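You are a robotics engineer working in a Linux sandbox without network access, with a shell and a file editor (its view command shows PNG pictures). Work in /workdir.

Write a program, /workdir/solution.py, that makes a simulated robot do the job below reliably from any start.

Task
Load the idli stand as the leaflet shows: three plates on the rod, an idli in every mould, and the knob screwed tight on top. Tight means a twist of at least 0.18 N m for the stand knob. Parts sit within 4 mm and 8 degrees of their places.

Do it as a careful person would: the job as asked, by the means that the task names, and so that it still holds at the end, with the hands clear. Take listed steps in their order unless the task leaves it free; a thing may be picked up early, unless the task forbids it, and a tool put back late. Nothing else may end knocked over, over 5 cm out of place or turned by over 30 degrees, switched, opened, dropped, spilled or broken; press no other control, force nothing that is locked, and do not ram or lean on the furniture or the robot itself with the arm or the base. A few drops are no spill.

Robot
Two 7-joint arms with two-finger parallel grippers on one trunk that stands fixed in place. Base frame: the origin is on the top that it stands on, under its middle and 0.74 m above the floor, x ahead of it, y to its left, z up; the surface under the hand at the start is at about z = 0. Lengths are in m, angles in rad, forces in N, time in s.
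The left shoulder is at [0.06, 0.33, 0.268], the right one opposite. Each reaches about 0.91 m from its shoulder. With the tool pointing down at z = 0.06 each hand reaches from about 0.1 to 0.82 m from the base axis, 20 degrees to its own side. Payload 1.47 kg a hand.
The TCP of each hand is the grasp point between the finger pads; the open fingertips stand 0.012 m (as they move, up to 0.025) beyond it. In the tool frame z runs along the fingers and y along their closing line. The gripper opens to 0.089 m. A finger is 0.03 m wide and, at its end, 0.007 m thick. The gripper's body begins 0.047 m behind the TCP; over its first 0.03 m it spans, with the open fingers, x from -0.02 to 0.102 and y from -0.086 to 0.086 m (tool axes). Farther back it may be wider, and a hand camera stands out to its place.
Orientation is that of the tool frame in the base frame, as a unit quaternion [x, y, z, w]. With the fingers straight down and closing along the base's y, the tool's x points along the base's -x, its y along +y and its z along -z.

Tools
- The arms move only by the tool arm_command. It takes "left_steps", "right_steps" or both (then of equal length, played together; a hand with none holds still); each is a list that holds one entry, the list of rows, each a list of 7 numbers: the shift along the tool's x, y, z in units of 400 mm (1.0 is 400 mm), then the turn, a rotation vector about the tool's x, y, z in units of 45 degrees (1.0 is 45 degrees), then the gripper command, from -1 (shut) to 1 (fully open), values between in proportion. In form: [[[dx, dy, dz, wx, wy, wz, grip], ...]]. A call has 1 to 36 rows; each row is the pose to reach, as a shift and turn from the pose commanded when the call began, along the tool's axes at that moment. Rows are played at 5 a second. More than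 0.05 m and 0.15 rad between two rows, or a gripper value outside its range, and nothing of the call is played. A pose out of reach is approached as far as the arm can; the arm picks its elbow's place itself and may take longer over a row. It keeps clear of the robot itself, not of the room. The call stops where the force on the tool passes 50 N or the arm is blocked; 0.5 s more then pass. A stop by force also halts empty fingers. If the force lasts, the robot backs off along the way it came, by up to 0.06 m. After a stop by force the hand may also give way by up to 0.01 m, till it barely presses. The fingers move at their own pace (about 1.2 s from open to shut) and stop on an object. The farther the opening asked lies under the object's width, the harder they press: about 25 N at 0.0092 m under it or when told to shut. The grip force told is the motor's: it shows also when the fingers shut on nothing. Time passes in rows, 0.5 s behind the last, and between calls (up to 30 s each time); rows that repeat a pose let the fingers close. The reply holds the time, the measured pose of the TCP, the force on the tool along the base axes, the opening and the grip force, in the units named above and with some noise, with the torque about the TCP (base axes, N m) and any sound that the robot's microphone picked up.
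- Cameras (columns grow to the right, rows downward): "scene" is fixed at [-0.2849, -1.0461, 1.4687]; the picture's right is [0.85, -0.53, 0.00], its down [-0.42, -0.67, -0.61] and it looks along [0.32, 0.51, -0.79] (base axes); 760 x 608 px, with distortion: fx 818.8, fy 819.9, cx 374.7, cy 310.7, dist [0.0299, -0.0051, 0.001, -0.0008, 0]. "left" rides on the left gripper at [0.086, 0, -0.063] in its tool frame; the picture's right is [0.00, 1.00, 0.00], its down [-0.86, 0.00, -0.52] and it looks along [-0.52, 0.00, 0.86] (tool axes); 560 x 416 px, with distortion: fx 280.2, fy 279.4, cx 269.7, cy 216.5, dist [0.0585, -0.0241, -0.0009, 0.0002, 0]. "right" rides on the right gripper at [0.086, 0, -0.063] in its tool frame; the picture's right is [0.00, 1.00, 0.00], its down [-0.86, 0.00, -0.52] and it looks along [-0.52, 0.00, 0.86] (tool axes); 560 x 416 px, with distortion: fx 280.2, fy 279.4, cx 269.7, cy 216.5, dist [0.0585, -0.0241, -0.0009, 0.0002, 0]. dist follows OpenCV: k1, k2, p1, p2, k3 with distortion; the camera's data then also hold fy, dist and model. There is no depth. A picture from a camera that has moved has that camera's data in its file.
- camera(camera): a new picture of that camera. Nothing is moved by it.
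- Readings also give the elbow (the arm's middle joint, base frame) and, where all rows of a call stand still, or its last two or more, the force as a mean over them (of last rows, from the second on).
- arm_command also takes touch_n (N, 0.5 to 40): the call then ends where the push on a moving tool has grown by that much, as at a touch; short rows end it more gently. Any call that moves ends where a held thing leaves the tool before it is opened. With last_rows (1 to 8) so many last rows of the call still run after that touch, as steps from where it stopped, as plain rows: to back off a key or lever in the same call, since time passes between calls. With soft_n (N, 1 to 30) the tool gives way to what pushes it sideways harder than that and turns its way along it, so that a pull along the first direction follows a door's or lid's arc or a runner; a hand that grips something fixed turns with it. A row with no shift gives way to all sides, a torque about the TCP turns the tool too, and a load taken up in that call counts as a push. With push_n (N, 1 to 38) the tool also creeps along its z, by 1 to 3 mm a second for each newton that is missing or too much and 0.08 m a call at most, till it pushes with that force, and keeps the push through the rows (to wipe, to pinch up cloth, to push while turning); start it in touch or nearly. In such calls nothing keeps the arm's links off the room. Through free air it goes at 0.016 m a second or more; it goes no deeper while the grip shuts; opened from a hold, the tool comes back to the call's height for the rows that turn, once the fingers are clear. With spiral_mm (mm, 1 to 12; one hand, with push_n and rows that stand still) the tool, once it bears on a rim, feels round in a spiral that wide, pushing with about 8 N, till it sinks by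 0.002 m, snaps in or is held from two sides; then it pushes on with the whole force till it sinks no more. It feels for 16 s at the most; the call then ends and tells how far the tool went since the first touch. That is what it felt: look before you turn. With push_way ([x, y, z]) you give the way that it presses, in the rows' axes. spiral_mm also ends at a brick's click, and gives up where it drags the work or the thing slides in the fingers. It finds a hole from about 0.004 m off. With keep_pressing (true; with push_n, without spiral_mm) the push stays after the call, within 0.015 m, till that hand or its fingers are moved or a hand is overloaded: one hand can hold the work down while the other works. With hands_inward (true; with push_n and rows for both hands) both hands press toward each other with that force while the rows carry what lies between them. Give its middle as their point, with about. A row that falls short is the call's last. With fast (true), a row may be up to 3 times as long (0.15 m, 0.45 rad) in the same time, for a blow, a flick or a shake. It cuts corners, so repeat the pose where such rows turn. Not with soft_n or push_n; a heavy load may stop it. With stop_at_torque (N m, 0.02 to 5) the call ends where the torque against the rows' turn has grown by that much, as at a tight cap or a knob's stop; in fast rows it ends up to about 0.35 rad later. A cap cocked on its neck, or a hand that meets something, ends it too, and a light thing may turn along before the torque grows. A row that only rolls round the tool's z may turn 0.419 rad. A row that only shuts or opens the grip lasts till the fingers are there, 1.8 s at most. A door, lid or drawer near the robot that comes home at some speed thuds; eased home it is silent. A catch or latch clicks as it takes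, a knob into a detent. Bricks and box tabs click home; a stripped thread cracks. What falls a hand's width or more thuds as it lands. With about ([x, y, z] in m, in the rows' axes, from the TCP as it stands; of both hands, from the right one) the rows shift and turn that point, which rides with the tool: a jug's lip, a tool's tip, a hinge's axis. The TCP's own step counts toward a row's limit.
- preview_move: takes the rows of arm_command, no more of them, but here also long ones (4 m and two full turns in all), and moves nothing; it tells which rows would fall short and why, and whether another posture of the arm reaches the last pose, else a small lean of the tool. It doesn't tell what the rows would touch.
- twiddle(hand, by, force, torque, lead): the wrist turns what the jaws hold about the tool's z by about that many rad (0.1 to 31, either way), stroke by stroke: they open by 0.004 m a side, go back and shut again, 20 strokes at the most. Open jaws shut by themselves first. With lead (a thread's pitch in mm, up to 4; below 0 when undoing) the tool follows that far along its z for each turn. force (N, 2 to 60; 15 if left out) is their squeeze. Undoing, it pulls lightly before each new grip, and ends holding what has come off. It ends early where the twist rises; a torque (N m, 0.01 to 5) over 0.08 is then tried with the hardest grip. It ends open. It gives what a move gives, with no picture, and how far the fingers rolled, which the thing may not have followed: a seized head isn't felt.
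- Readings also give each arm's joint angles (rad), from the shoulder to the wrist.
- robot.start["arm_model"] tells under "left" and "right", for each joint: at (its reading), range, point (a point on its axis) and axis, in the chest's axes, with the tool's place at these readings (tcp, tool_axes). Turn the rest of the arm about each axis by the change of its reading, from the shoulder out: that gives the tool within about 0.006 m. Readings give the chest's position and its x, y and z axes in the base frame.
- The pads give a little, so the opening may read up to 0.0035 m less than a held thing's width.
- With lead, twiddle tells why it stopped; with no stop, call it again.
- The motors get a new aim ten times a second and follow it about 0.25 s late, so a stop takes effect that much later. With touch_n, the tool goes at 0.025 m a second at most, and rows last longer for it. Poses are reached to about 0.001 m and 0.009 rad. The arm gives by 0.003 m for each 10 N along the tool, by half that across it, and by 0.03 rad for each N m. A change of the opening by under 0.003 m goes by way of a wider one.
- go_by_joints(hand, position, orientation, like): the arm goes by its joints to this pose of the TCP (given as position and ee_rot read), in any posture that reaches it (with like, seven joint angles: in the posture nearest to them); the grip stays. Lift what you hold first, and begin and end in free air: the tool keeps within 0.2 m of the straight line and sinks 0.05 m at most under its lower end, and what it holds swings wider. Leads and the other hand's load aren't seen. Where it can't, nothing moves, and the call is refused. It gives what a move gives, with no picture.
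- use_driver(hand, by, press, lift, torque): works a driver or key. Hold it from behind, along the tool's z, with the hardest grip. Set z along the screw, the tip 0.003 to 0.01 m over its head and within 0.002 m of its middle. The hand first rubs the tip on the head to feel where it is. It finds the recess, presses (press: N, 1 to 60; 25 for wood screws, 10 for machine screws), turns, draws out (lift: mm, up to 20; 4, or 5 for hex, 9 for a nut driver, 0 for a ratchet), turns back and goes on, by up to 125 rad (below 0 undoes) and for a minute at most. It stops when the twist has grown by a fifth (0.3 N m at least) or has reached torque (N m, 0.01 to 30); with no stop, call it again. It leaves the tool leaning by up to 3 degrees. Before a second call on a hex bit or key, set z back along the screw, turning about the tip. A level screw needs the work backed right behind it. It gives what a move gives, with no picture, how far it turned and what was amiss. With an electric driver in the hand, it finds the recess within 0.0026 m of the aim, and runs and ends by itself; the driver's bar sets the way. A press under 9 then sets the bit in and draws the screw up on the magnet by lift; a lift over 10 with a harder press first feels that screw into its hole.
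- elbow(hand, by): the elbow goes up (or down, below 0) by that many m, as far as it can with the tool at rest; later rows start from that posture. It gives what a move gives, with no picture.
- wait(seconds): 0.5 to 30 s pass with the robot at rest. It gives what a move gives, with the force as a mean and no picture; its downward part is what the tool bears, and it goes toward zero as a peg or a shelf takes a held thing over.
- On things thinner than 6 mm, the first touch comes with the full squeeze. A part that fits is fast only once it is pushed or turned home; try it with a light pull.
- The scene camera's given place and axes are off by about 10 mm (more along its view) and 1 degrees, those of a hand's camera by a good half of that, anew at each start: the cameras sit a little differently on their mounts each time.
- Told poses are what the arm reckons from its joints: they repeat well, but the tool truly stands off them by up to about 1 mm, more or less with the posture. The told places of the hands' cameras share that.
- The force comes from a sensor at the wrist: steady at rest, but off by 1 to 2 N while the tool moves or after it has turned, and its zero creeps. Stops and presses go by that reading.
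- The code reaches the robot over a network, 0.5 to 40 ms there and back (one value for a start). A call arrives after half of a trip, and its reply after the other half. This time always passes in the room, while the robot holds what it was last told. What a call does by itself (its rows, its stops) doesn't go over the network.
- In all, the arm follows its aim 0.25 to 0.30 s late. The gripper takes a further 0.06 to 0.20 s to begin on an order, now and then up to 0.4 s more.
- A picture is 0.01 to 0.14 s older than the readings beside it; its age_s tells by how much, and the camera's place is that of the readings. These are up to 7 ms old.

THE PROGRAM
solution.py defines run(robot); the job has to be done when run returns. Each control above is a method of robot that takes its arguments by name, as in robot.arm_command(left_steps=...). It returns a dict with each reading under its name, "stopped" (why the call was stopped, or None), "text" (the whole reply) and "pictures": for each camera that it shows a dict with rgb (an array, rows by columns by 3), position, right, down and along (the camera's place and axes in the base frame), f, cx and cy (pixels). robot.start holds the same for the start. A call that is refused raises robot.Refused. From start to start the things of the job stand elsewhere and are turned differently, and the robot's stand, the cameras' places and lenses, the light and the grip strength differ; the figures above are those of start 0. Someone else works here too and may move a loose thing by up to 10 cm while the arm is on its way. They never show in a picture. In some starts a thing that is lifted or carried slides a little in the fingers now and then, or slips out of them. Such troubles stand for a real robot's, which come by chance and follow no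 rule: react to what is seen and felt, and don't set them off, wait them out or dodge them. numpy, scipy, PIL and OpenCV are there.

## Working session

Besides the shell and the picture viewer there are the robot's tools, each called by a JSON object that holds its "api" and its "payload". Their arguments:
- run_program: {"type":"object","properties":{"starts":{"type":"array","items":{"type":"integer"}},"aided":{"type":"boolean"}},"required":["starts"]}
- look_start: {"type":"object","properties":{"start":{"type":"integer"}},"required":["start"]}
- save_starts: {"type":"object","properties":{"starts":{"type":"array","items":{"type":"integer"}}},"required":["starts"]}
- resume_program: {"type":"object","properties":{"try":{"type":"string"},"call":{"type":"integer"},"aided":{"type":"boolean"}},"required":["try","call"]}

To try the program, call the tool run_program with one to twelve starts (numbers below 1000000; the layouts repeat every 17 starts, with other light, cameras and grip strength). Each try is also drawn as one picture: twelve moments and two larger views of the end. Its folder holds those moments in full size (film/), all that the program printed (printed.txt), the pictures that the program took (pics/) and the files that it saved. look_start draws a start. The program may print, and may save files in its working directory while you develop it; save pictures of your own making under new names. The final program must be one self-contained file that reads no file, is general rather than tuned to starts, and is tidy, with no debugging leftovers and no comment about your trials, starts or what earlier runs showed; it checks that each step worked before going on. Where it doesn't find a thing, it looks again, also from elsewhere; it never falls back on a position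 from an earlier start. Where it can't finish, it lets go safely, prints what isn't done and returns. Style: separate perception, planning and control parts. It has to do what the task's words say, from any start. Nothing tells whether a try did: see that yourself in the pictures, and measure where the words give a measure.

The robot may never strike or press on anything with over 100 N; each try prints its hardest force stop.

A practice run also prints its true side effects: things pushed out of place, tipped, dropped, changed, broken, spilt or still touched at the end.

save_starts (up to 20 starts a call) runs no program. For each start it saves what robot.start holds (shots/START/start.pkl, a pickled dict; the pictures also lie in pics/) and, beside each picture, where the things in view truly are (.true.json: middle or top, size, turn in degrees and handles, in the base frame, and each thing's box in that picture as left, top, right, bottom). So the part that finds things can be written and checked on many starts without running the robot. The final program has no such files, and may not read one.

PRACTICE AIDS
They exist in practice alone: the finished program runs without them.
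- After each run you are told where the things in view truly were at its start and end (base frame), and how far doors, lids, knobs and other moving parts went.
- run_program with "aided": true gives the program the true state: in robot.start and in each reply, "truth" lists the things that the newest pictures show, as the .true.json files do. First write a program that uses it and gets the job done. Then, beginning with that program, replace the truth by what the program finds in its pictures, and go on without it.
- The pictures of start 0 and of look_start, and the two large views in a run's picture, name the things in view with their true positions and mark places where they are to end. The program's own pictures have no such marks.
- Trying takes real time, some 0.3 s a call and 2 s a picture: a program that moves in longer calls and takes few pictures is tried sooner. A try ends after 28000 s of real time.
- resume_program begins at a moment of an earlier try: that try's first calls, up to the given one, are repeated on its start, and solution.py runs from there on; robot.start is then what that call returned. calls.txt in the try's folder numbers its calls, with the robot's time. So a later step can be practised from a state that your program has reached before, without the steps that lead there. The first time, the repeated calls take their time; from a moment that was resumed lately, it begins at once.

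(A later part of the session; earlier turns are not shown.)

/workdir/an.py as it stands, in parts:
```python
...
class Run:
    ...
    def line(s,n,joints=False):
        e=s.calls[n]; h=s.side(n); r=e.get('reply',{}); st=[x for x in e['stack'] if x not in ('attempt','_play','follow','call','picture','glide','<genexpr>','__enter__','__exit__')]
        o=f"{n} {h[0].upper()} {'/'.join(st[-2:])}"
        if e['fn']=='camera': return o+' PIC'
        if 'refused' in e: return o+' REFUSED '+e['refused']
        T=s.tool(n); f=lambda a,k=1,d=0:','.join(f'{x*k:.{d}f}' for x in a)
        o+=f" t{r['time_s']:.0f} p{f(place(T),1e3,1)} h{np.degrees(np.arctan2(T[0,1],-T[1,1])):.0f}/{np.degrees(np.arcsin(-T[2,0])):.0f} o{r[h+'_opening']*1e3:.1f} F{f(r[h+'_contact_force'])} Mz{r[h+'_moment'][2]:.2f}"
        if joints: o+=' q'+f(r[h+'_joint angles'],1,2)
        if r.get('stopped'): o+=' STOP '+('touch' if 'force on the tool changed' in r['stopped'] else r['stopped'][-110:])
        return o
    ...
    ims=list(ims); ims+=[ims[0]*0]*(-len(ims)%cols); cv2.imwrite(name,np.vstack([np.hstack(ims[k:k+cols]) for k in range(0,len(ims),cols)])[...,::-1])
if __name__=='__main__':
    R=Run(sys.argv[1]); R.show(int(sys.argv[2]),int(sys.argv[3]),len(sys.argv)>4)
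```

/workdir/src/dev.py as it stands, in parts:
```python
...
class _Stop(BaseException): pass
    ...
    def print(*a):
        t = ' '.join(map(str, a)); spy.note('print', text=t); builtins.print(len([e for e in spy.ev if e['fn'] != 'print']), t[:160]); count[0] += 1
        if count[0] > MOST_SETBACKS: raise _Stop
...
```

View /workdir/v/a.png

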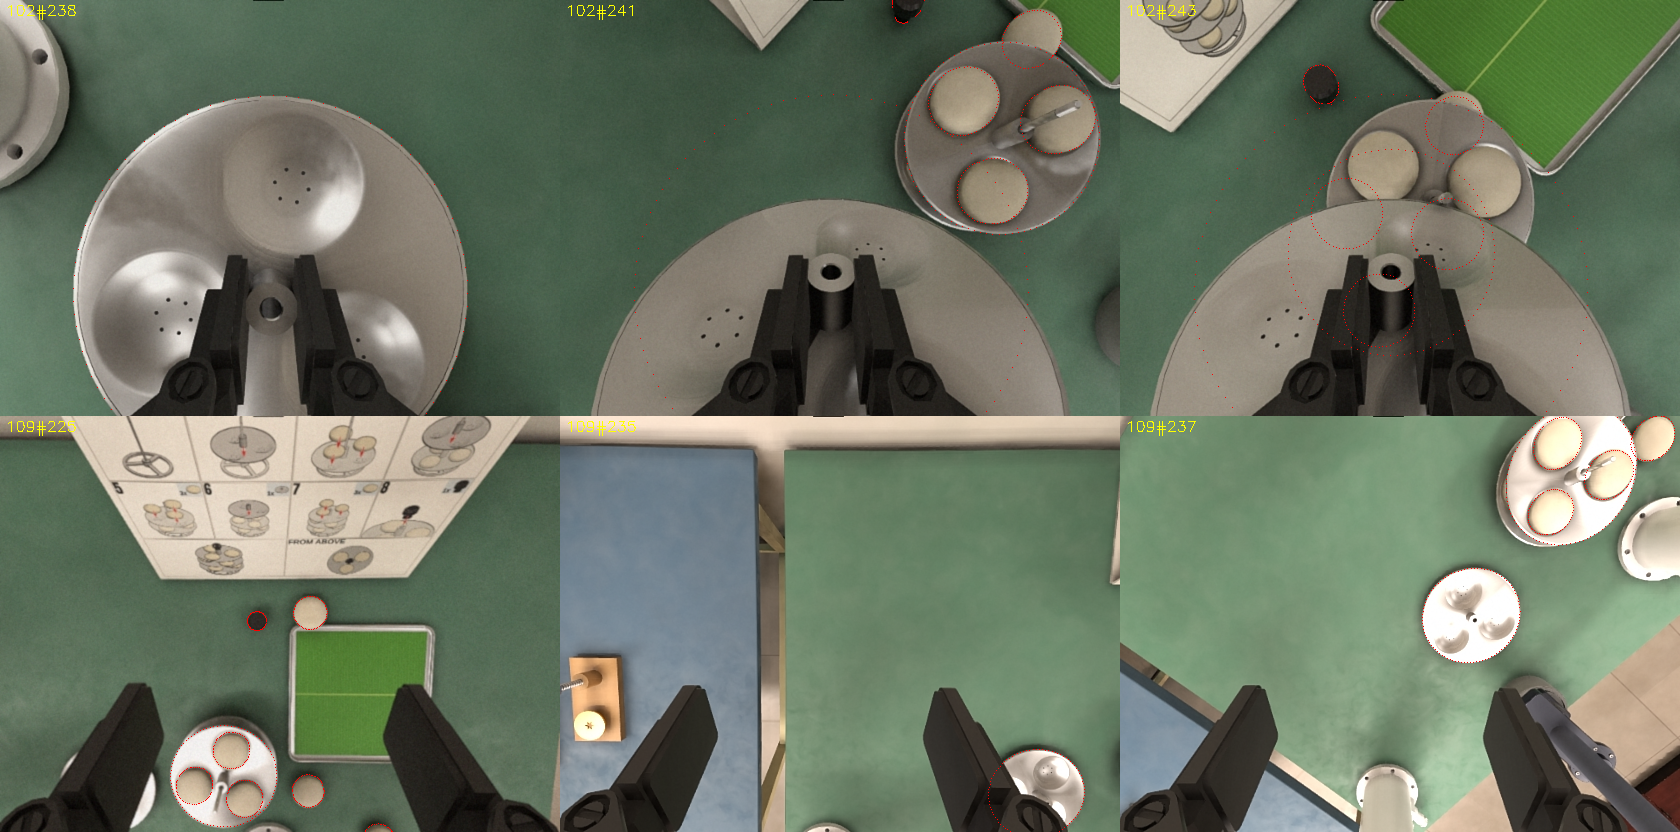

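```bash
cd /workdir && cat > notes.py <<'EOF'
from an import *
import re
def notes(R):
    for n,e in R.calls.items():
        for l in e.get('reply',{}).get('text','').split('\n'):
            if l and not l.startswith(('left_','right_','chest','time_s')) and 'joints allow' not in l and 'asked' not in l and 'picture' not in l: yield n,l
if __name__=='__main__':
  for a in sys.argv[1:]:
    R=Run(a); print(a)
    for n,l in notes(R):
        if 'elbow' not in l[:16]: print('  ',n,'/'.join(x for x in R.calls[n]['stack'] if x not in('attempt','follow','glide','_play','_call'))[-34:],re.sub(r'hand out of reach, approached as far as the arm can|; the commanded.*','',l)[:150])
EOF
sed -i "s/('attempt','_play',/('attempt','_call','_play',/" an.py; python3 notes.py 014_start105 014_start108 016_start102 016_start103 016_start106 016_start109; python3 an.py 016_start106 168 170 j;  python3 an.py 016_start109 238 240 j
```

```text
014_start105
   6 get_bearings/survey/look/picture taken
   8 get_bearings/survey/look/picture taken
   10 get_bearings/survey/look/picture taken
   13 get_bearings/survey/look/picture taken
   15 get_bearings/survey/look/picture taken
   17 get_bearings/survey/look/picture taken
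   20 get_bearings/calibrate/picture taken
   22 get_bearings/calibrate/picture taken
   24 get_bearings/calibrate/picture taken
   26 get_bearings/calibrate/picture taken
   28 get_bearings/calibrate/picture taken
   33 get_bearings/survey/look/picture taken
   35 get_bearings/survey/look/picture taken
   37 get_bearings/survey/look/picture taken
   40 get_bearings/survey/look/picture taken
   42 get_bearings/survey/look/picture taken
   44 get_bearings/survey/look/picture taken
   47 get_bearings/calibrate/picture taken
   49 get_bearings/calibrate/picture taken
   51 get_bearings/calibrate/picture taken
   53 get_bearings/calibrate/picture taken
   55 get_bearings/calibrate/picture taken
   60 get_bearings/survey/look/picture taken
   62 get_bearings/survey/look/picture taken
   64 get_bearings/survey/look/picture taken
   67 get_bearings/survey/look/picture taken
   69 get_bearings/survey/look/picture taken
   71 get_bearings/survey/look/picture taken
   74 get_bearings/calibrate/picture taken
   76 get_bearings/calibrate/picture taken
   78 get_bearings/calibrate/picture taken
   80 get_bearings/calibrate/picture taken
   82 get_bearings/calibrate/picture taken
   87 get_bearings/survey/look/picture taken
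   89 get_bearings/survey/look/picture taken
   91 get_bearings/survey/look/picture taken
   94 get_bearings/survey/look/picture taken
   96 get_bearings/survey/look/picture taken
   98 get_bearings/survey/look/picture taken
   101 get_bearings/calibrate/picture taken
   103 get_bearings/calibrate/picture taken
   105 get_bearings/calibrate/picture taken
   107 get_bearings/calibrate/picture taken
   109 get_bearings/calibrate/picture taken
   111 ings/calibrate/survey/look/picture taken
   113 ings/calibrate/survey/look/picture taken
   115 ings/calibrate/survey/look/picture taken
   118 add_plate/fetch/look/picture taken
   123 dd_plate/thread_plate/look/picture taken
   125 d_plate/look_at_stand/look/picture taken
   127 dd_plate/thread_plate/look/picture taken
   132 add_plate/seat_plate/look/picture taken
   137 d_plate/seat_plate/inspect/picture taken
   142 librate_on_stand/calibrate/picture taken
   144 librate_on_stand/calibrate/picture taken
   146 librate_on_stand/calibrate/picture taken
   148 librate_on_stand/calibrate/picture taken
   150 librate_on_stand/calibrate/picture taken
   153 tand/calibrate/survey/look/picture taken
   155 tand/calibrate/survey/look/picture taken
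   157 tand/calibrate/survey/look/picture taken
   159 fill_moulds/fetch/look/picture taken
   165 at_idli/look_at_stand/look/picture taken
   167 fill_moulds/seat_idli/look/picture taken
   173 l_moulds/seat_idli/inspect/picture taken
   175 l_moulds/seat_idli/inspect/picture taken
   177 fill_moulds/fetch/look/picture taken
   183 at_idli/look_at_stand/look/picture taken
   185 fill_moulds/seat_idli/look/picture taken
   191 l_moulds/seat_idli/inspect/picture taken
   193 fill_moulds/fetch/look/picture taken
   199 at_idli/look_at_stand/look/picture taken
   201 fill_moulds/seat_idli/look/picture taken
   209 l_moulds/seat_idli/inspect/picture taken
   211 add_plate/fetch/look/picture taken
   216 dd_plate/thread_plate/look/picture taken
   218 d_plate/look_at_stand/look/picture taken
   220 dd_plate/thread_plate/look/picture taken
   226 add_plate/seat_plate/look/picture taken
   231 d_plate/seat_plate/inspect/picture taken
   233 fill_moulds/fetch/look/picture taken
   239 at_idli/look_at_stand/look/picture taken
   241 fill_moulds/seat_idli/look/picture taken
   248 l_moulds/seat_idli/inspect/picture taken
   250 l_moulds/seat_idli/inspect/picture taken
   254 fill_moulds/fetch/look/picture taken
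   260 at_idli/look_at_stand/look/picture taken
   262 fill_moulds/seat_idli/look/picture taken
   270 l_moulds/seat_idli/inspect/picture taken
   278 at_idli/look_at_stand/look/picture taken
   280 fill_moulds/seat_idli/look/picture taken
   288 l_moulds/seat_idli/inspect/picture taken
   290 fill_moulds/fetch/look/picture taken
   296 at_idli/look_at_stand/look/picture taken
   298 fill_moulds/seat_idli/look/picture taken
   304 l_moulds/seat_idli/inspect/picture taken
   307 add_plate/fetch/look/picture taken
   312 dd_plate/thread_plate/look/picture taken
   314 d_plate/look_at_stand/look/picture taken
   316 dd_plate/thread_plate/look/picture taken
   321 ad_plate/feel_for_rod/look/picture taken
   326 ad_plate/feel_for_rod/look/picture taken
   331 ad_plate/feel_for_rod/look/picture taken
   335 add_plate/seat_plate/look/picture taken
   340 d_plate/seat_plate/inspect/picture taken
   343 fill_moulds/fetch/look/picture taken
   349 at_idli/look_at_stand/look/picture taken
   351 fill_moulds/seat_idli/look/picture taken
   357 l_moulds/seat_idli/inspect/picture taken
   365 at_idli/look_at_stand/look/picture taken
   367 fill_moulds/seat_idli/look/picture taken
   375 l_moulds/seat_idli/inspect/picture taken
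   377 fill_moulds/fetch/look/picture taken
   379 fill_moulds/fetch/look/picture taken
   381 fill_moulds/fetch/look/picture taken
   388 at_idli/look_at_stand/look/picture taken
   390 fill_moulds/seat_idli/look/picture taken
   396 l_moulds/seat_idli/inspect/picture taken
   398 fill_moulds/fetch/look/picture taken
   404 at_idli/look_at_stand/look/picture taken
   406 fill_moulds/seat_idli/look/picture taken
   414 l_moulds/seat_idli/inspect/picture taken
   422 at_idli/look_at_stand/look/picture taken
   424 fill_moulds/seat_idli/look/picture taken
   432 l_moulds/seat_idli/inspect/picture taken
   434 add_knob/fetch/look/picture taken
   436 add_knob/fetch/look/picture taken
   438 add_knob/fetch/look/picture taken
   440 add_knob/fetch/look/picture taken
   442 add_knob/fetch/look/picture taken
   444 add_knob/fetch/look/picture taken
   446 add_knob/fetch/look/picture taken
   448 add_knob/fetch/look/picture taken
   450 add_knob/fetch/look/picture taken
   452 add_knob/fetch/look/picture taken
   454 add_knob/fetch/look/picture taken
   456 add_knob/fetch/look/picture taken
   458 add_knob/fetch/look/picture taken
   460 add_knob/fetch/look/picture taken
   462 add_knob/fetch/look/picture taken
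   464 add_knob/fetch/look/picture taken
   466 recover/survey/look/picture taken
   468 recover/survey/look/picture taken
   470 recover/survey/look/picture taken
   473 recover/survey/look/picture taken
   475 recover/survey/look/picture taken
   477 recover/survey/look/picture taken
   479 recover/inspect/picture taken
   481 add_knob/fetch/look/picture taken
   483 add_knob/fetch/look/picture taken
   485 add_knob/fetch/look/picture taken
   487 add_knob/fetch/look/picture taken
   489 add_knob/fetch/look/picture taken
   491 add_knob/fetch/look/picture taken
   493 add_knob/fetch/look/picture taken
   495 add_knob/fetch/look/picture taken
   497 add_knob/fetch/look/picture taken
   499 add_knob/fetch/look/picture taken
   501 add_knob/fetch/look/picture taken
   503 add_knob/fetch/look/picture taken
   505 add_knob/fetch/look/picture taken
   507 add_knob/fetch/look/picture taken
   509 add_knob/fetch/look/picture taken
   511 add_knob/fetch/look/picture taken
014_start108
   6 get_bearings/survey/look/picture taken
   8 get_bearings/survey/look/picture taken
   10 get_bearings/survey/look/picture taken
   13 get_bearings/survey/look/picture taken
   15 get_bearings/survey/look/picture taken
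   17 get_bearings/survey/look/picture taken
   20 get_bearings/calibrate/picture taken
   22 get_bearings/calibrate/picture taken
   24 get_bearings/calibrate/picture taken
   26 get_bearings/calibrate/picture taken
   28 get_bearings/calibrate/picture taken
   33 get_bearings/survey/look/picture taken
   35 get_bearings/survey/look/picture taken
   37 get_bearings/survey/look/picture taken
   40 get_bearings/survey/look/picture taken
   42 get_bearings/survey/look/picture taken
   44 get_bearings/survey/look/picture taken
   47 get_bearings/calibrate/picture taken
   49 get_bearings/calibrate/picture taken
   51 get_bearings/calibrate/picture taken
   53 get_bearings/calibrate/picture taken
   55 get_bearings/calibrate/picture taken
   57 ings/calibrate/survey/look/picture taken
   59 ings/calibrate/survey/look/picture taken
   61 ings/calibrate/survey/look/picture taken
   64 add_plate/fetch/look/picture taken
   72 recover/survey/look/picture taken
   74 recover/survey/look/picture taken
   76 recover/survey/look/picture taken
   80 recover/survey/look/picture taken
   82 recover/survey/look/picture taken
   84 recover/survey/look/picture taken
   87 recover/inspect/picture taken
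   89 add_plate/fetch/look/picture taken
   94 dd_plate/thread_plate/look/picture taken
   96 d_plate/look_at_stand/look/picture taken
   98 dd_plate/thread_plate/look/picture taken
   103 add_plate/seat_plate/look/picture taken
   108 d_plate/seat_plate/inspect/picture taken
   111 librate_on_stand/calibrate/picture taken
   113 librate_on_stand/calibrate/picture taken
   115 librate_on_stand/calibrate/picture taken
   117 librate_on_stand/calibrate/picture taken
   119 librate_on_stand/calibrate/picture taken
   122 tand/calibrate/survey/look/picture taken
   124 tand/calibrate/survey/look/picture taken
   126 tand/calibrate/survey/look/picture taken
   128 fill_moulds/fetch/look/picture taken
   134 at_idli/look_at_stand/look/picture taken
   136 fill_moulds/seat_idli/look/picture taken
   143 l_moulds/seat_idli/inspect/picture taken
   145 fill_moulds/fetch/look/picture taken
   151 at_idli/look_at_stand/look/picture taken
   153 fill_moulds/seat_idli/look/picture taken
   159 l_moulds/seat_idli/inspect/picture taken
   161 fill_moulds/fetch/look/picture taken
   168 at_idli/look_at_stand/look/picture taken
   170 fill_moulds/seat_idli/look/picture taken
   178 l_moulds/seat_idli/inspect/picture taken
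   183 add_plate/fetch/look/picture taken
   188 dd_plate/thread_plate/look/picture taken
   190 d_plate/look_at_stand/look/picture taken
   192 dd_plate/thread_plate/look/picture taken
   198 ad_plate/feel_for_rod/look/picture taken
   204 ad_plate/feel_for_rod/look/picture taken
   208 add_plate/seat_plate/look/picture taken
   213 d_plate/seat_plate/inspect/picture taken
   214 fill_moulds/fetch/travel left : row 7 (row 7: the arm would meet the other arm; short by 0.025 m and 0.052 rad)
   217 recover/survey/look/picture taken
   219 recover/survey/look/picture taken
   221 recover/survey/look/picture taken
   225 recover/survey/look/picture taken
   227 recover/survey/look/picture taken
   229 recover/survey/look/picture taken
   231 recover/inspect/picture taken
   233 fill_moulds/fetch/look/picture taken
   239 at_idli/look_at_stand/look/picture taken
   241 fill_moulds/seat_idli/look/picture taken
   249 l_moulds/seat_idli/inspect/picture taken
   251 fill_moulds/fetch/look/picture taken
   257 at_idli/look_at_stand/look/picture taken
   259 fill_moulds/seat_idli/look/picture taken
   265 l_moulds/seat_idli/inspect/picture taken
   267 fill_moulds/fetch/travel left : row 33 (row 33: the arm would meet the other arm; short by 0.031 m and 0.052 rad)
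   269 recover/survey/look/picture taken
   271 recover/survey/look/picture taken
   273 recover/survey/look/picture taken
   276 recover/survey/look/picture taken
   278 recover/survey/look/picture taken
   280 recover/survey/look/picture taken
   282 recover/inspect/picture taken
   284 fill_moulds/fetch/travel left : row 33 (row 33: the arm would meet the other arm; short by 0.028 m and 0.052 rad)
016_start102
   6 s/survey/look/look_at_load/picture taken
   8 bearings/survey/travel/raise_elbow right : row 1
   9 s/survey/look/look_at_load/picture taken
   11 s/survey/look/look_at_load/picture taken
   14 s/survey/look/look_at_load/picture taken
   16 bearings/survey/travel/raise_elbow left : row 1
   17 s/survey/look/look_at_load/picture taken
   19 s/survey/look/look_at_load/picture taken
   22 alibrate/look/look_at_load/picture taken
   24 alibrate/look/look_at_load/picture taken
   26 alibrate/look/look_at_load/picture taken
   28 alibrate/look/look_at_load/picture taken
   30 alibrate/look/look_at_load/picture taken
   32 e/survey/look/look_at_load/picture taken
   34 e/survey/look/look_at_load/picture taken
   36 alibrate/survey/travel/raise_elbow left : row 1
   37 e/survey/look/look_at_load/picture taken
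   40 te/fetch/look/look_at_load/picture taken
   45 /thread_plate/look_at_load/picture taken
   47 at_stand/look/look_at_load/picture taken
   49 /thread_plate/look_at_load/picture taken
   54 _for_rod/look/look_at_load/picture taken
   58 _for_rod/look/look_at_load/picture taken
   64 te/seat_plate/look_at_load/picture taken
   69 d_plate/seat_plate/inspect/picture taken
   73 stand/calibrate/travel/raise_elbow right : row 1
   74 alibrate/look/look_at_load/picture taken
   76 alibrate/look/look_at_load/picture taken
   78 alibrate/look/look_at_load/picture taken
   80 alibrate/look/look_at_load/picture taken
   82 alibrate/look/look_at_load/picture taken
   85 e/survey/look/look_at_load/picture taken
   87 e/survey/look/look_at_load/picture taken
   89 alibrate/survey/travel/raise_elbow right : row 1
   90 e/survey/look/look_at_load/picture taken
   92 ds/fetch/look/look_at_load/picture taken
   98 at_stand/look/look_at_load/picture taken
   100 lds/seat_idli/look_at_load/picture taken
   106 l_moulds/seat_idli/inspect/picture taken
   108 ds/fetch/look/look_at_load/picture taken
   114 oulds/seat_idli/travel/raise_elbow right : row 1
   115 at_stand/look/look_at_load/picture taken
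   117 lds/seat_idli/look_at_load/picture taken
   125 at_idli/inspect/travel/raise_elbow right : row 1
   126 l_moulds/seat_idli/inspect/picture taken
   128 tch/travel/park/travel/raise_elbow right : row 1
   130 ds/fetch/look/look_at_load/picture taken
   136 at_stand/look/look_at_load/picture taken
   138 lds/seat_idli/look_at_load/picture taken
   146 l_moulds/seat_idli/inspect/picture taken
   148 te/fetch/look/look_at_load/picture taken
   153 /thread_plate/look_at_load/picture taken
   155 at_stand/look/look_at_load/picture taken
   157 /thread_plate/look_at_load/picture taken
   163 te/seat_plate/look_at_load/picture taken
   169 d_plate/seat_plate/inspect/picture taken
   171 ds/fetch/look/look_at_load/picture taken
   177 at_stand/look/look_at_load/picture taken
   179 lds/seat_idli/look_at_load/picture taken
   185 l_moulds/seat_idli/inspect/picture taken
   189 ds/fetch/look/look_at_load/picture taken
   195 at_stand/look/look_at_load/picture taken
   197 lds/seat_idli/look_at_load/picture taken
   205 at_idli/inspect/travel/raise_elbow right : row 1
   206 l_moulds/seat_idli/inspect/picture taken
   208 ds/fetch/look/look_at_load/picture taken
   210 ds/fetch/look/look_at_load/picture taken
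   213 ds/fetch/look/look_at_load/picture taken
< truncated lines 328-496 >
...avel/park/travel/raise_elbow right : row 1
   220 te/fetch/look/look_at_load/picture taken
   225 /thread_plate/look_at_load/picture taken
   227 te/thread_plate/travel/raise_elbow left : row 1
   228 at_stand/look/look_at_load/picture taken
   230 te/thread_plate/travel/raise_elbow left : row 1
   231 /thread_plate/look_at_load/picture taken
   235 te/seat_plate/look_at_load/picture taken
   240 t_plate/inspect/travel/raise_elbow left : row 1
   241 d_plate/seat_plate/inspect/picture taken
   243 tch/travel/park/travel/raise_elbow left : row 1
   245 ds/fetch/look/look_at_load/picture taken
   251 at_stand/look/look_at_load/picture taken
   253 lds/seat_idli/look_at_load/picture taken
   260 l_moulds/seat_idli/inspect/picture taken
   262 ll_moulds/fetch/travel/raise_elbow right : row 1
   263 ds/fetch/look/look_at_load/picture taken
   269 at_stand/look/look_at_load/picture taken
   271 lds/seat_idli/look_at_load/picture taken
   277 l_moulds/seat_idli/inspect/picture taken
   279 ll_moulds/fetch/travel/raise_elbow right : row 1
   280 ds/fetch/look/look_at_load/picture taken
   286 at_stand/look/look_at_load/picture taken
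   288 lds/seat_idli/look_at_load/picture taken
   295 at_idli/inspect/travel/raise_elbow right : row 1
   296 l_moulds/seat_idli/inspect/picture taken
   298 ob/fetch/look/look_at_load/picture taken
   304 at_stand/look/look_at_load/picture taken
   310 screw_knob/raise_elbow right : row 1
   312 screw_knob/knob_height/picture taken
   367 screw_knob/knob_height/picture taken
   405 screw_knob/knob_height/picture taken
016_start106
   6 s/survey/look/look_at_load/picture taken
   8 bearings/survey/travel/raise_elbow right : row 1
   9 s/survey/look/look_at_load/picture taken
   11 s/survey/look/look_at_load/picture taken
   14 s/survey/look/look_at_load/picture taken
   16 bearings/survey/travel/raise_elbow left : row 1
   17 s/survey/look/look_at_load/picture taken
   19 s/survey/look/look_at_load/picture taken
   21 alibrate/look/look_at_load/picture taken
   23 alibrate/look/look_at_load/picture taken
   25 alibrate/look/look_at_load/picture taken
   27 alibrate/look/look_at_load/picture taken
   29 alibrate/look/look_at_load/picture taken
   32 alibrate/survey/travel/raise_elbow left : row 1
   33 e/survey/look/look_at_load/picture taken
   35 e/survey/look/look_at_load/picture taken
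   37 alibrate/survey/travel/raise_elbow left : row 1
   38 e/survey/look/look_at_load/picture taken
   40 add_plate/fetch/travel/raise_elbow left : row 1
   41 te/fetch/look/look_at_load/picture taken
   43 te/fetch/look/look_at_load/picture taken
   48 /thread_plate/look_at_load/picture taken
   50 at_stand/look/look_at_load/picture taken
   52 /thread_plate/look_at_load/picture taken
   56 te/seat_plate/look_at_load/picture taken
   61 d_plate/seat_plate/inspect/picture taken
   65 alibrate/look/look_at_load/picture taken
   67 stand/calibrate/travel/raise_elbow right : row 1
   68 alibrate/look/look_at_load/picture taken
   70 alibrate/look/look_at_load/picture taken
   72 stand/calibrate/travel/raise_elbow right : row 1
   73 alibrate/look/look_at_load/picture taken
   75 alibrate/look/look_at_load/picture taken
   78 e/survey/look/look_at_load/picture taken
   80 e/survey/look/look_at_load/picture taken
   82 e/survey/look/look_at_load/picture taken
   84 ds/fetch/look/look_at_load/picture taken
   90 at_stand/look/look_at_load/picture taken
   92 lds/seat_idli/look_at_load/picture taken
   98 l_moulds/seat_idli/inspect/picture taken
   100 ds/fetch/look/look_at_load/picture taken
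   106 r/survey/look/look_at_load/picture taken
   108 recover/survey/travel/raise_elbow right : row 1
   109 r/survey/look/look_at_load/picture taken
   111 r/survey/look/look_at_load/picture taken
   113 vey/travel/park/travel/raise_elbow right : row 1
   115 recover/survey/travel/raise_elbow left : row 1
   116 r/survey/look/look_at_load/picture taken
   118 recover/survey/travel/raise_elbow left : row 1
   119 r/survey/look/look_at_load/picture taken
   121 r/survey/look/look_at_load/picture taken
   124 recover/inspect/travel/raise_elbow left : row 1
   125 recover/inspect/picture taken
   127 ds/fetch/look/look_at_load/picture taken
   133 at_stand/look/look_at_load/picture taken
   135 lds/seat_idli/look_at_load/picture taken
   142 at_idli/inspect/travel/raise_elbow left : row 1
   143 l_moulds/seat_idli/inspect/picture taken
   145 tch/travel/park/travel/raise_elbow left : row 1
   147 ds/fetch/look/look_at_load/picture taken
   153 at_stand/look/look_at_load/picture taken
   155 lds/seat_idli/look_at_load/picture taken
   161 l_moulds/seat_idli/inspect/picture taken
   164 te/fetch/look/look_at_load/picture taken
   169 /thread_plate/look_at_load/picture taken
   170 add_plate/thread_plate/travel left : row 22 (row 22: the arm would meet the other arm; short by 0.034 m and 0.0 rad)
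   172 y_hand/put_back/travel/raise_elbow left : row 1
   173 put_back/look/look_at_load/picture taken
   178 recover/survey/travel/raise_elbow left : row 1
   179 r/survey/look/look_at_load/picture taken
   181 recover/survey/travel/raise_elbow left : row 1
   182 r/survey/look/look_at_load/picture taken
   184 recover/survey/travel/raise_elbow left : row 1
   185 r/survey/look/look_at_load/picture taken
   187 vey/travel/park/travel/raise_elbow left : row 1
   189 r/survey/look/look_at_load/picture taken
   191 recover/survey/travel/raise_elbow right : row 1
   192 r/survey/look/look_at_load/picture taken
   194 r/survey/look/look_at_load/picture taken
   196 recover/inspect/picture taken
   199 te/fetch/look/look_at_load/picture taken
   204 /thread_plate/look_at_load/picture taken
   207 te/thread_plate/travel/raise_elbow left : row 1
   208 at_stand/look/look_at_load/picture taken
   210 te/thread_plate/travel/raise_elbow left : row 1
   211 /thread_plate/look_at_load/picture taken
   217 te/seat_plate/look_at_load/picture taken
   223 t_plate/inspect/travel/raise_elbow left : row 1
   224 d_plate/seat_plate/inspect/picture taken
   226 ll_moulds/fetch/travel/raise_elbow left : row 1
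   227 ds/fetch/look/look_at_load/picture taken
   233 oulds/seat_idli/travel/raise_elbow left : row 1
   234 at_stand/look/look_at_load/picture taken
   236 lds/seat_idli/look_at_load/picture taken
   242 at_idli/inspect/travel/raise_elbow left : row 1
   243 l_moulds/seat_idli/inspect/picture taken
   245 ll_moulds/fetch/travel/raise_elbow left : row 1
   246 ds/fetch/look/look_at_load/picture taken
   248 ulds/fetch/take/travel/raise_elbow left : row 1
   253 oulds/seat_idli/travel/raise_elbow left : row 1
   254 at_stand/look/look_at_load/picture taken
   256 lds/seat_idli/look_at_load/picture taken
   262 at_idli/inspect/travel/raise_elbow left : row 1
   263 l_moulds/seat_idli/inspect/picture taken
   267 ds/fetch/look/look_at_load/picture taken
   273 at_stand/look/look_at_load/picture taken
   275 lds/seat_idli/look_at_load/picture taken
   281 l_moulds/seat_idli/inspect/picture taken
   284 add_plate/fetch/travel/raise_elbow left : row 1
   285 te/fetch/look/look_at_load/picture taken
   290 /thread_plate/look_at_load/picture taken
   292 te/thread_plate/travel/raise_elbow left : row 1
   293 at_stand/look/look_at_load/picture taken
   295 te/thread_plate/travel/raise_elbow left : row 1
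   296 /thread_plate/look_at_load/picture taken
   302 te/seat_plate/look_at_load/picture taken
   307 d_plate/seat_plate/inspect/picture taken
   309 tch/travel/park/travel/raise_elbow left : row 1
   311 ds/fetch/look/look_at_load/picture taken
   317 at_stand/look/look_at_load/picture taken
   319 lds/seat_idli/look_at_load/picture taken
   326 l_moulds/seat_idli/inspect/picture taken
   328 ds/fetch/look/look_at_load/picture taken
   334 at_stand/look/look_at_load/picture taken
   336 lds/seat_idli/look_at_load/picture taken
   344 l_moulds/seat_idli/inspect/picture taken
   346 ds/fetch/look/look_at_load/picture taken
   352 oulds/seat_idli/travel/raise_elbow right : row 1
   353 at_stand/look/look_at_load/picture taken
   355 lds/seat_idli/look_at_load/picture taken
   361 l_moulds/seat_idli/inspect/picture taken
   364 ob/fetch/look/look_at_load/picture taken
   370 at_stand/look/look_at_load/picture taken
   376 screw_knob/raise_elbow left : row 1
   378 screw_knob/knob_height/picture taken
   433 screw_knob/knob_height/picture taken
016_start109
   6 s/survey/look/look_at_load/picture taken
   8 bearings/survey/travel/raise_elbow right : row 1
   9 s/survey/look/look_at_load/picture taken
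   11 s/survey/look/look_at_load/picture taken
   14 s/survey/look/look_at_load/picture taken
   16 bearings/survey/travel/raise_elbow left : row 1
   17 s/survey/look/look_at_load/picture taken
   19 s/survey/look/look_at_load/picture taken
   22 alibrate/look/look_at_load/picture taken
   24 alibrate/look/look_at_load/picture taken
   26 alibrate/look/look_at_load/picture taken
   28 table/calibrate/travel/raise_elbow left : row 1
   29 alibrate/look/look_at_load/picture taken
   31 alibrate/look/look_at_load/picture taken
   33 e/survey/look/look_at_load/picture taken
   35 e/survey/look/look_at_load/picture taken
   37 alibrate/survey/travel/raise_elbow left : row 1
   38 e/survey/look/look_at_load/picture taken
   40 te/fetch/look/look_at_load/picture taken
   45 /thread_plate/look_at_load/picture taken
   47 at_stand/look/look_at_load/picture taken
   49 /thread_plate/look_at_load/picture taken
   55 te/seat_plate/look_at_load/picture taken
   60 d_plate/seat_plate/inspect/picture taken
   62 ate/travel/park/travel/raise_elbow left : row 1
   64 stand/calibrate/travel/raise_elbow right : row 1
   65 alibrate/look/look_at_load/picture taken
   67 alibrate/look/look_at_load/picture taken
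   69 stand/calibrate/travel/raise_elbow right : row 1
   70 alibrate/look/look_at_load/picture taken
   72 stand/calibrate/travel/raise_elbow right : row 1
   73 alibrate/look/look_at_load/picture taken
   75 alibrate/look/look_at_load/picture taken
   78 e/survey/look/look_at_load/picture taken
   80 alibrate/survey/travel/raise_elbow right : row 1
   81 e/survey/look/look_at_load/picture taken
   83 e/survey/look/look_at_load/picture taken
   85 ds/fetch/look/look_at_load/picture taken
   91 at_stand/look/look_at_load/picture taken
   93 lds/seat_idli/look_at_load/picture taken
   99 at_idli/inspect/travel/raise_elbow right : row 1
   100 l_moulds/seat_idli/inspect/picture taken
   102 ds/fetch/look/look_at_load/picture taken
   109 oulds/seat_idli/travel/raise_elbow right : row 1
   110 at_stand/look/look_at_load/picture taken
   112 lds/seat_idli/look_at_load/picture taken
   120 l_moulds/seat_idli/inspect/picture taken
   122 ds/fetch/look/look_at_load/picture taken
   128 oulds/seat_idli/travel/raise_elbow right : row 1
   129 at_stand/look/look_at_load/picture taken
   131 lds/seat_idli/look_at_load/picture taken
   137 at_idli/inspect/travel/raise_elbow right : row 1
   138 l_moulds/seat_idli/inspect/picture taken
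   140 te/fetch/look/look_at_load/picture taken
   145 /thread_plate/look_at_load/picture taken
   147 at_stand/look/look_at_load/picture taken
   149 /thread_plate/look_at_load/picture taken
   155 te/seat_plate/look_at_load/picture taken
   160 d_plate/seat_plate/inspect/picture taken
   162 ds/fetch/look/look_at_load/picture taken
   168 at_stand/look/look_at_load/picture taken
   170 lds/seat_idli/look_at_load/picture taken
   177 l_moulds/seat_idli/inspect/picture taken
   179 ds/fetch/look/look_at_load/picture taken
   186 oulds/seat_idli/travel/raise_elbow right : row 1
   187 at_stand/look/look_at_load/picture taken
   189 lds/seat_idli/look_at_load/picture taken
   195 l_moulds/seat_idli/inspect/picture taken
   197 ds/fetch/look/look_at_load/picture taken
   203 oulds/seat_idli/travel/raise_elbow right : row 1
   204 at_stand/look/look_at_load/picture taken
   206 lds/seat_idli/look_at_load/picture taken
   212 at_idli/inspect/travel/raise_elbow right : row 1
   213 l_moulds/seat_idli/inspect/picture taken
   215 te/fetch/look/look_at_load/picture taken
   220 recover/empty_hand/rise_to stopped in row 2 (right hand): the held thing left the tool
   224 recover/survey/travel/raise_elbow right : row 1
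   225 r/survey/look/look_at_load/picture taken
   227 recover/survey/travel/raise_elbow right : row 1
   228 r/survey/look/look_at_load/picture taken
   230 r/survey/look/look_at_load/picture taken
   232 vey/travel/park/travel/raise_elbow right : row 1
   234 recover/survey/travel/raise_elbow left : row 1
   235 r/survey/look/look_at_load/picture taken
   237 r/survey/look/look_at_load/picture taken
   239 r/survey/look/look_at_load/picture taken
   243 r/survey/look/look_at_load/picture taken
   245 r/survey/look/look_at_load/picture taken
   247 r/survey/look/look_at_load/picture taken
   249 vey/travel/park/travel/raise_elbow left : row 1
   251 r/survey/look/look_at_load/picture taken
   253 r/survey/look/look_at_load/picture taken
   255 r/survey/look/look_at_load/picture taken
   257 recover/inspect/travel/raise_elbow right : row 1
   258 recover/inspect/picture taken
   260 ill_moulds/take/travel/raise_elbow right : row 1
   267 r/survey/look/look_at_load/picture taken
   269 recover/survey/travel/raise_elbow right : row 1
   270 r/survey/look/look_at_load/picture taken
   272 r/survey/look/look_at_load/picture taken
   275 r/survey/look/look_at_load/picture taken
   277 r/survey/look/look_at_load/picture taken
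   279 r/survey/look/look_at_load/picture taken
   281 recover/inspect/picture taken
   289 at_stand/look/look_at_load/picture taken
   291 lds/seat_idli/look_at_load/picture taken
   298 l_moulds/seat_idli/inspect/picture taken
   301 ll_moulds/fetch/travel/raise_elbow right : row 1
   302 ds/fetch/look/look_at_load/picture taken
   308 at_stand/look/look_at_load/picture taken
   312 put_back/look/look_at_load/picture taken
   317 r/survey/look/look_at_load/picture taken
   319 r/survey/look/look_at_load/picture taken
   321 r/survey/look/look_at_load/picture taken
   324 r/survey/look/look_at_load/picture taken
   326 recover/survey/travel/raise_elbow left : row 1
   327 r/survey/look/look_at_load/picture taken
   329 r/survey/look/look_at_load/picture taken
   331 recover/inspect/picture taken
   334 ill_moulds/take/travel/raise_elbow right : row 1
   341 lear_hands/park/travel/raise_elbow right : row 1
168 L take/rise_to t344 p381.0,645.3,82.1 h45/-31 o18.0 F-0,0,-2 Mz-0.02 q-0.97,0.09,0.24,2.73,0.19,-0.22,-0.15
169 L thread_plate/look_at_load PIC
170 L thread_plate/travel t349 p218.5,-8.6,212.8 h37/-31 o18.0 F-0,0,-1 Mz0.00 q0.95,0.46,0.65,1.78,2.45,-1.44,-0.63
   >> plate 2: the left arm fell short of its pose
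238 L survey/travel t448 p339.7,617.8,400.5 h46/-17 o88.4 F2,2,1 Mz-0.05 q-0.38,-0.51,-0.30,2.09,-0.19,1.24,0.17
239 L look/look_at_load PIC
240 L inspect/travel t455 p250.0,-205.6,189.9 h-90/-25 o88.4 F-0,1,-0 Mz0.00 q0.74,0.15,0.47,2.15,0.22,0.45,-0.56
   >> plate 3: the left arm fell short of its pose
```

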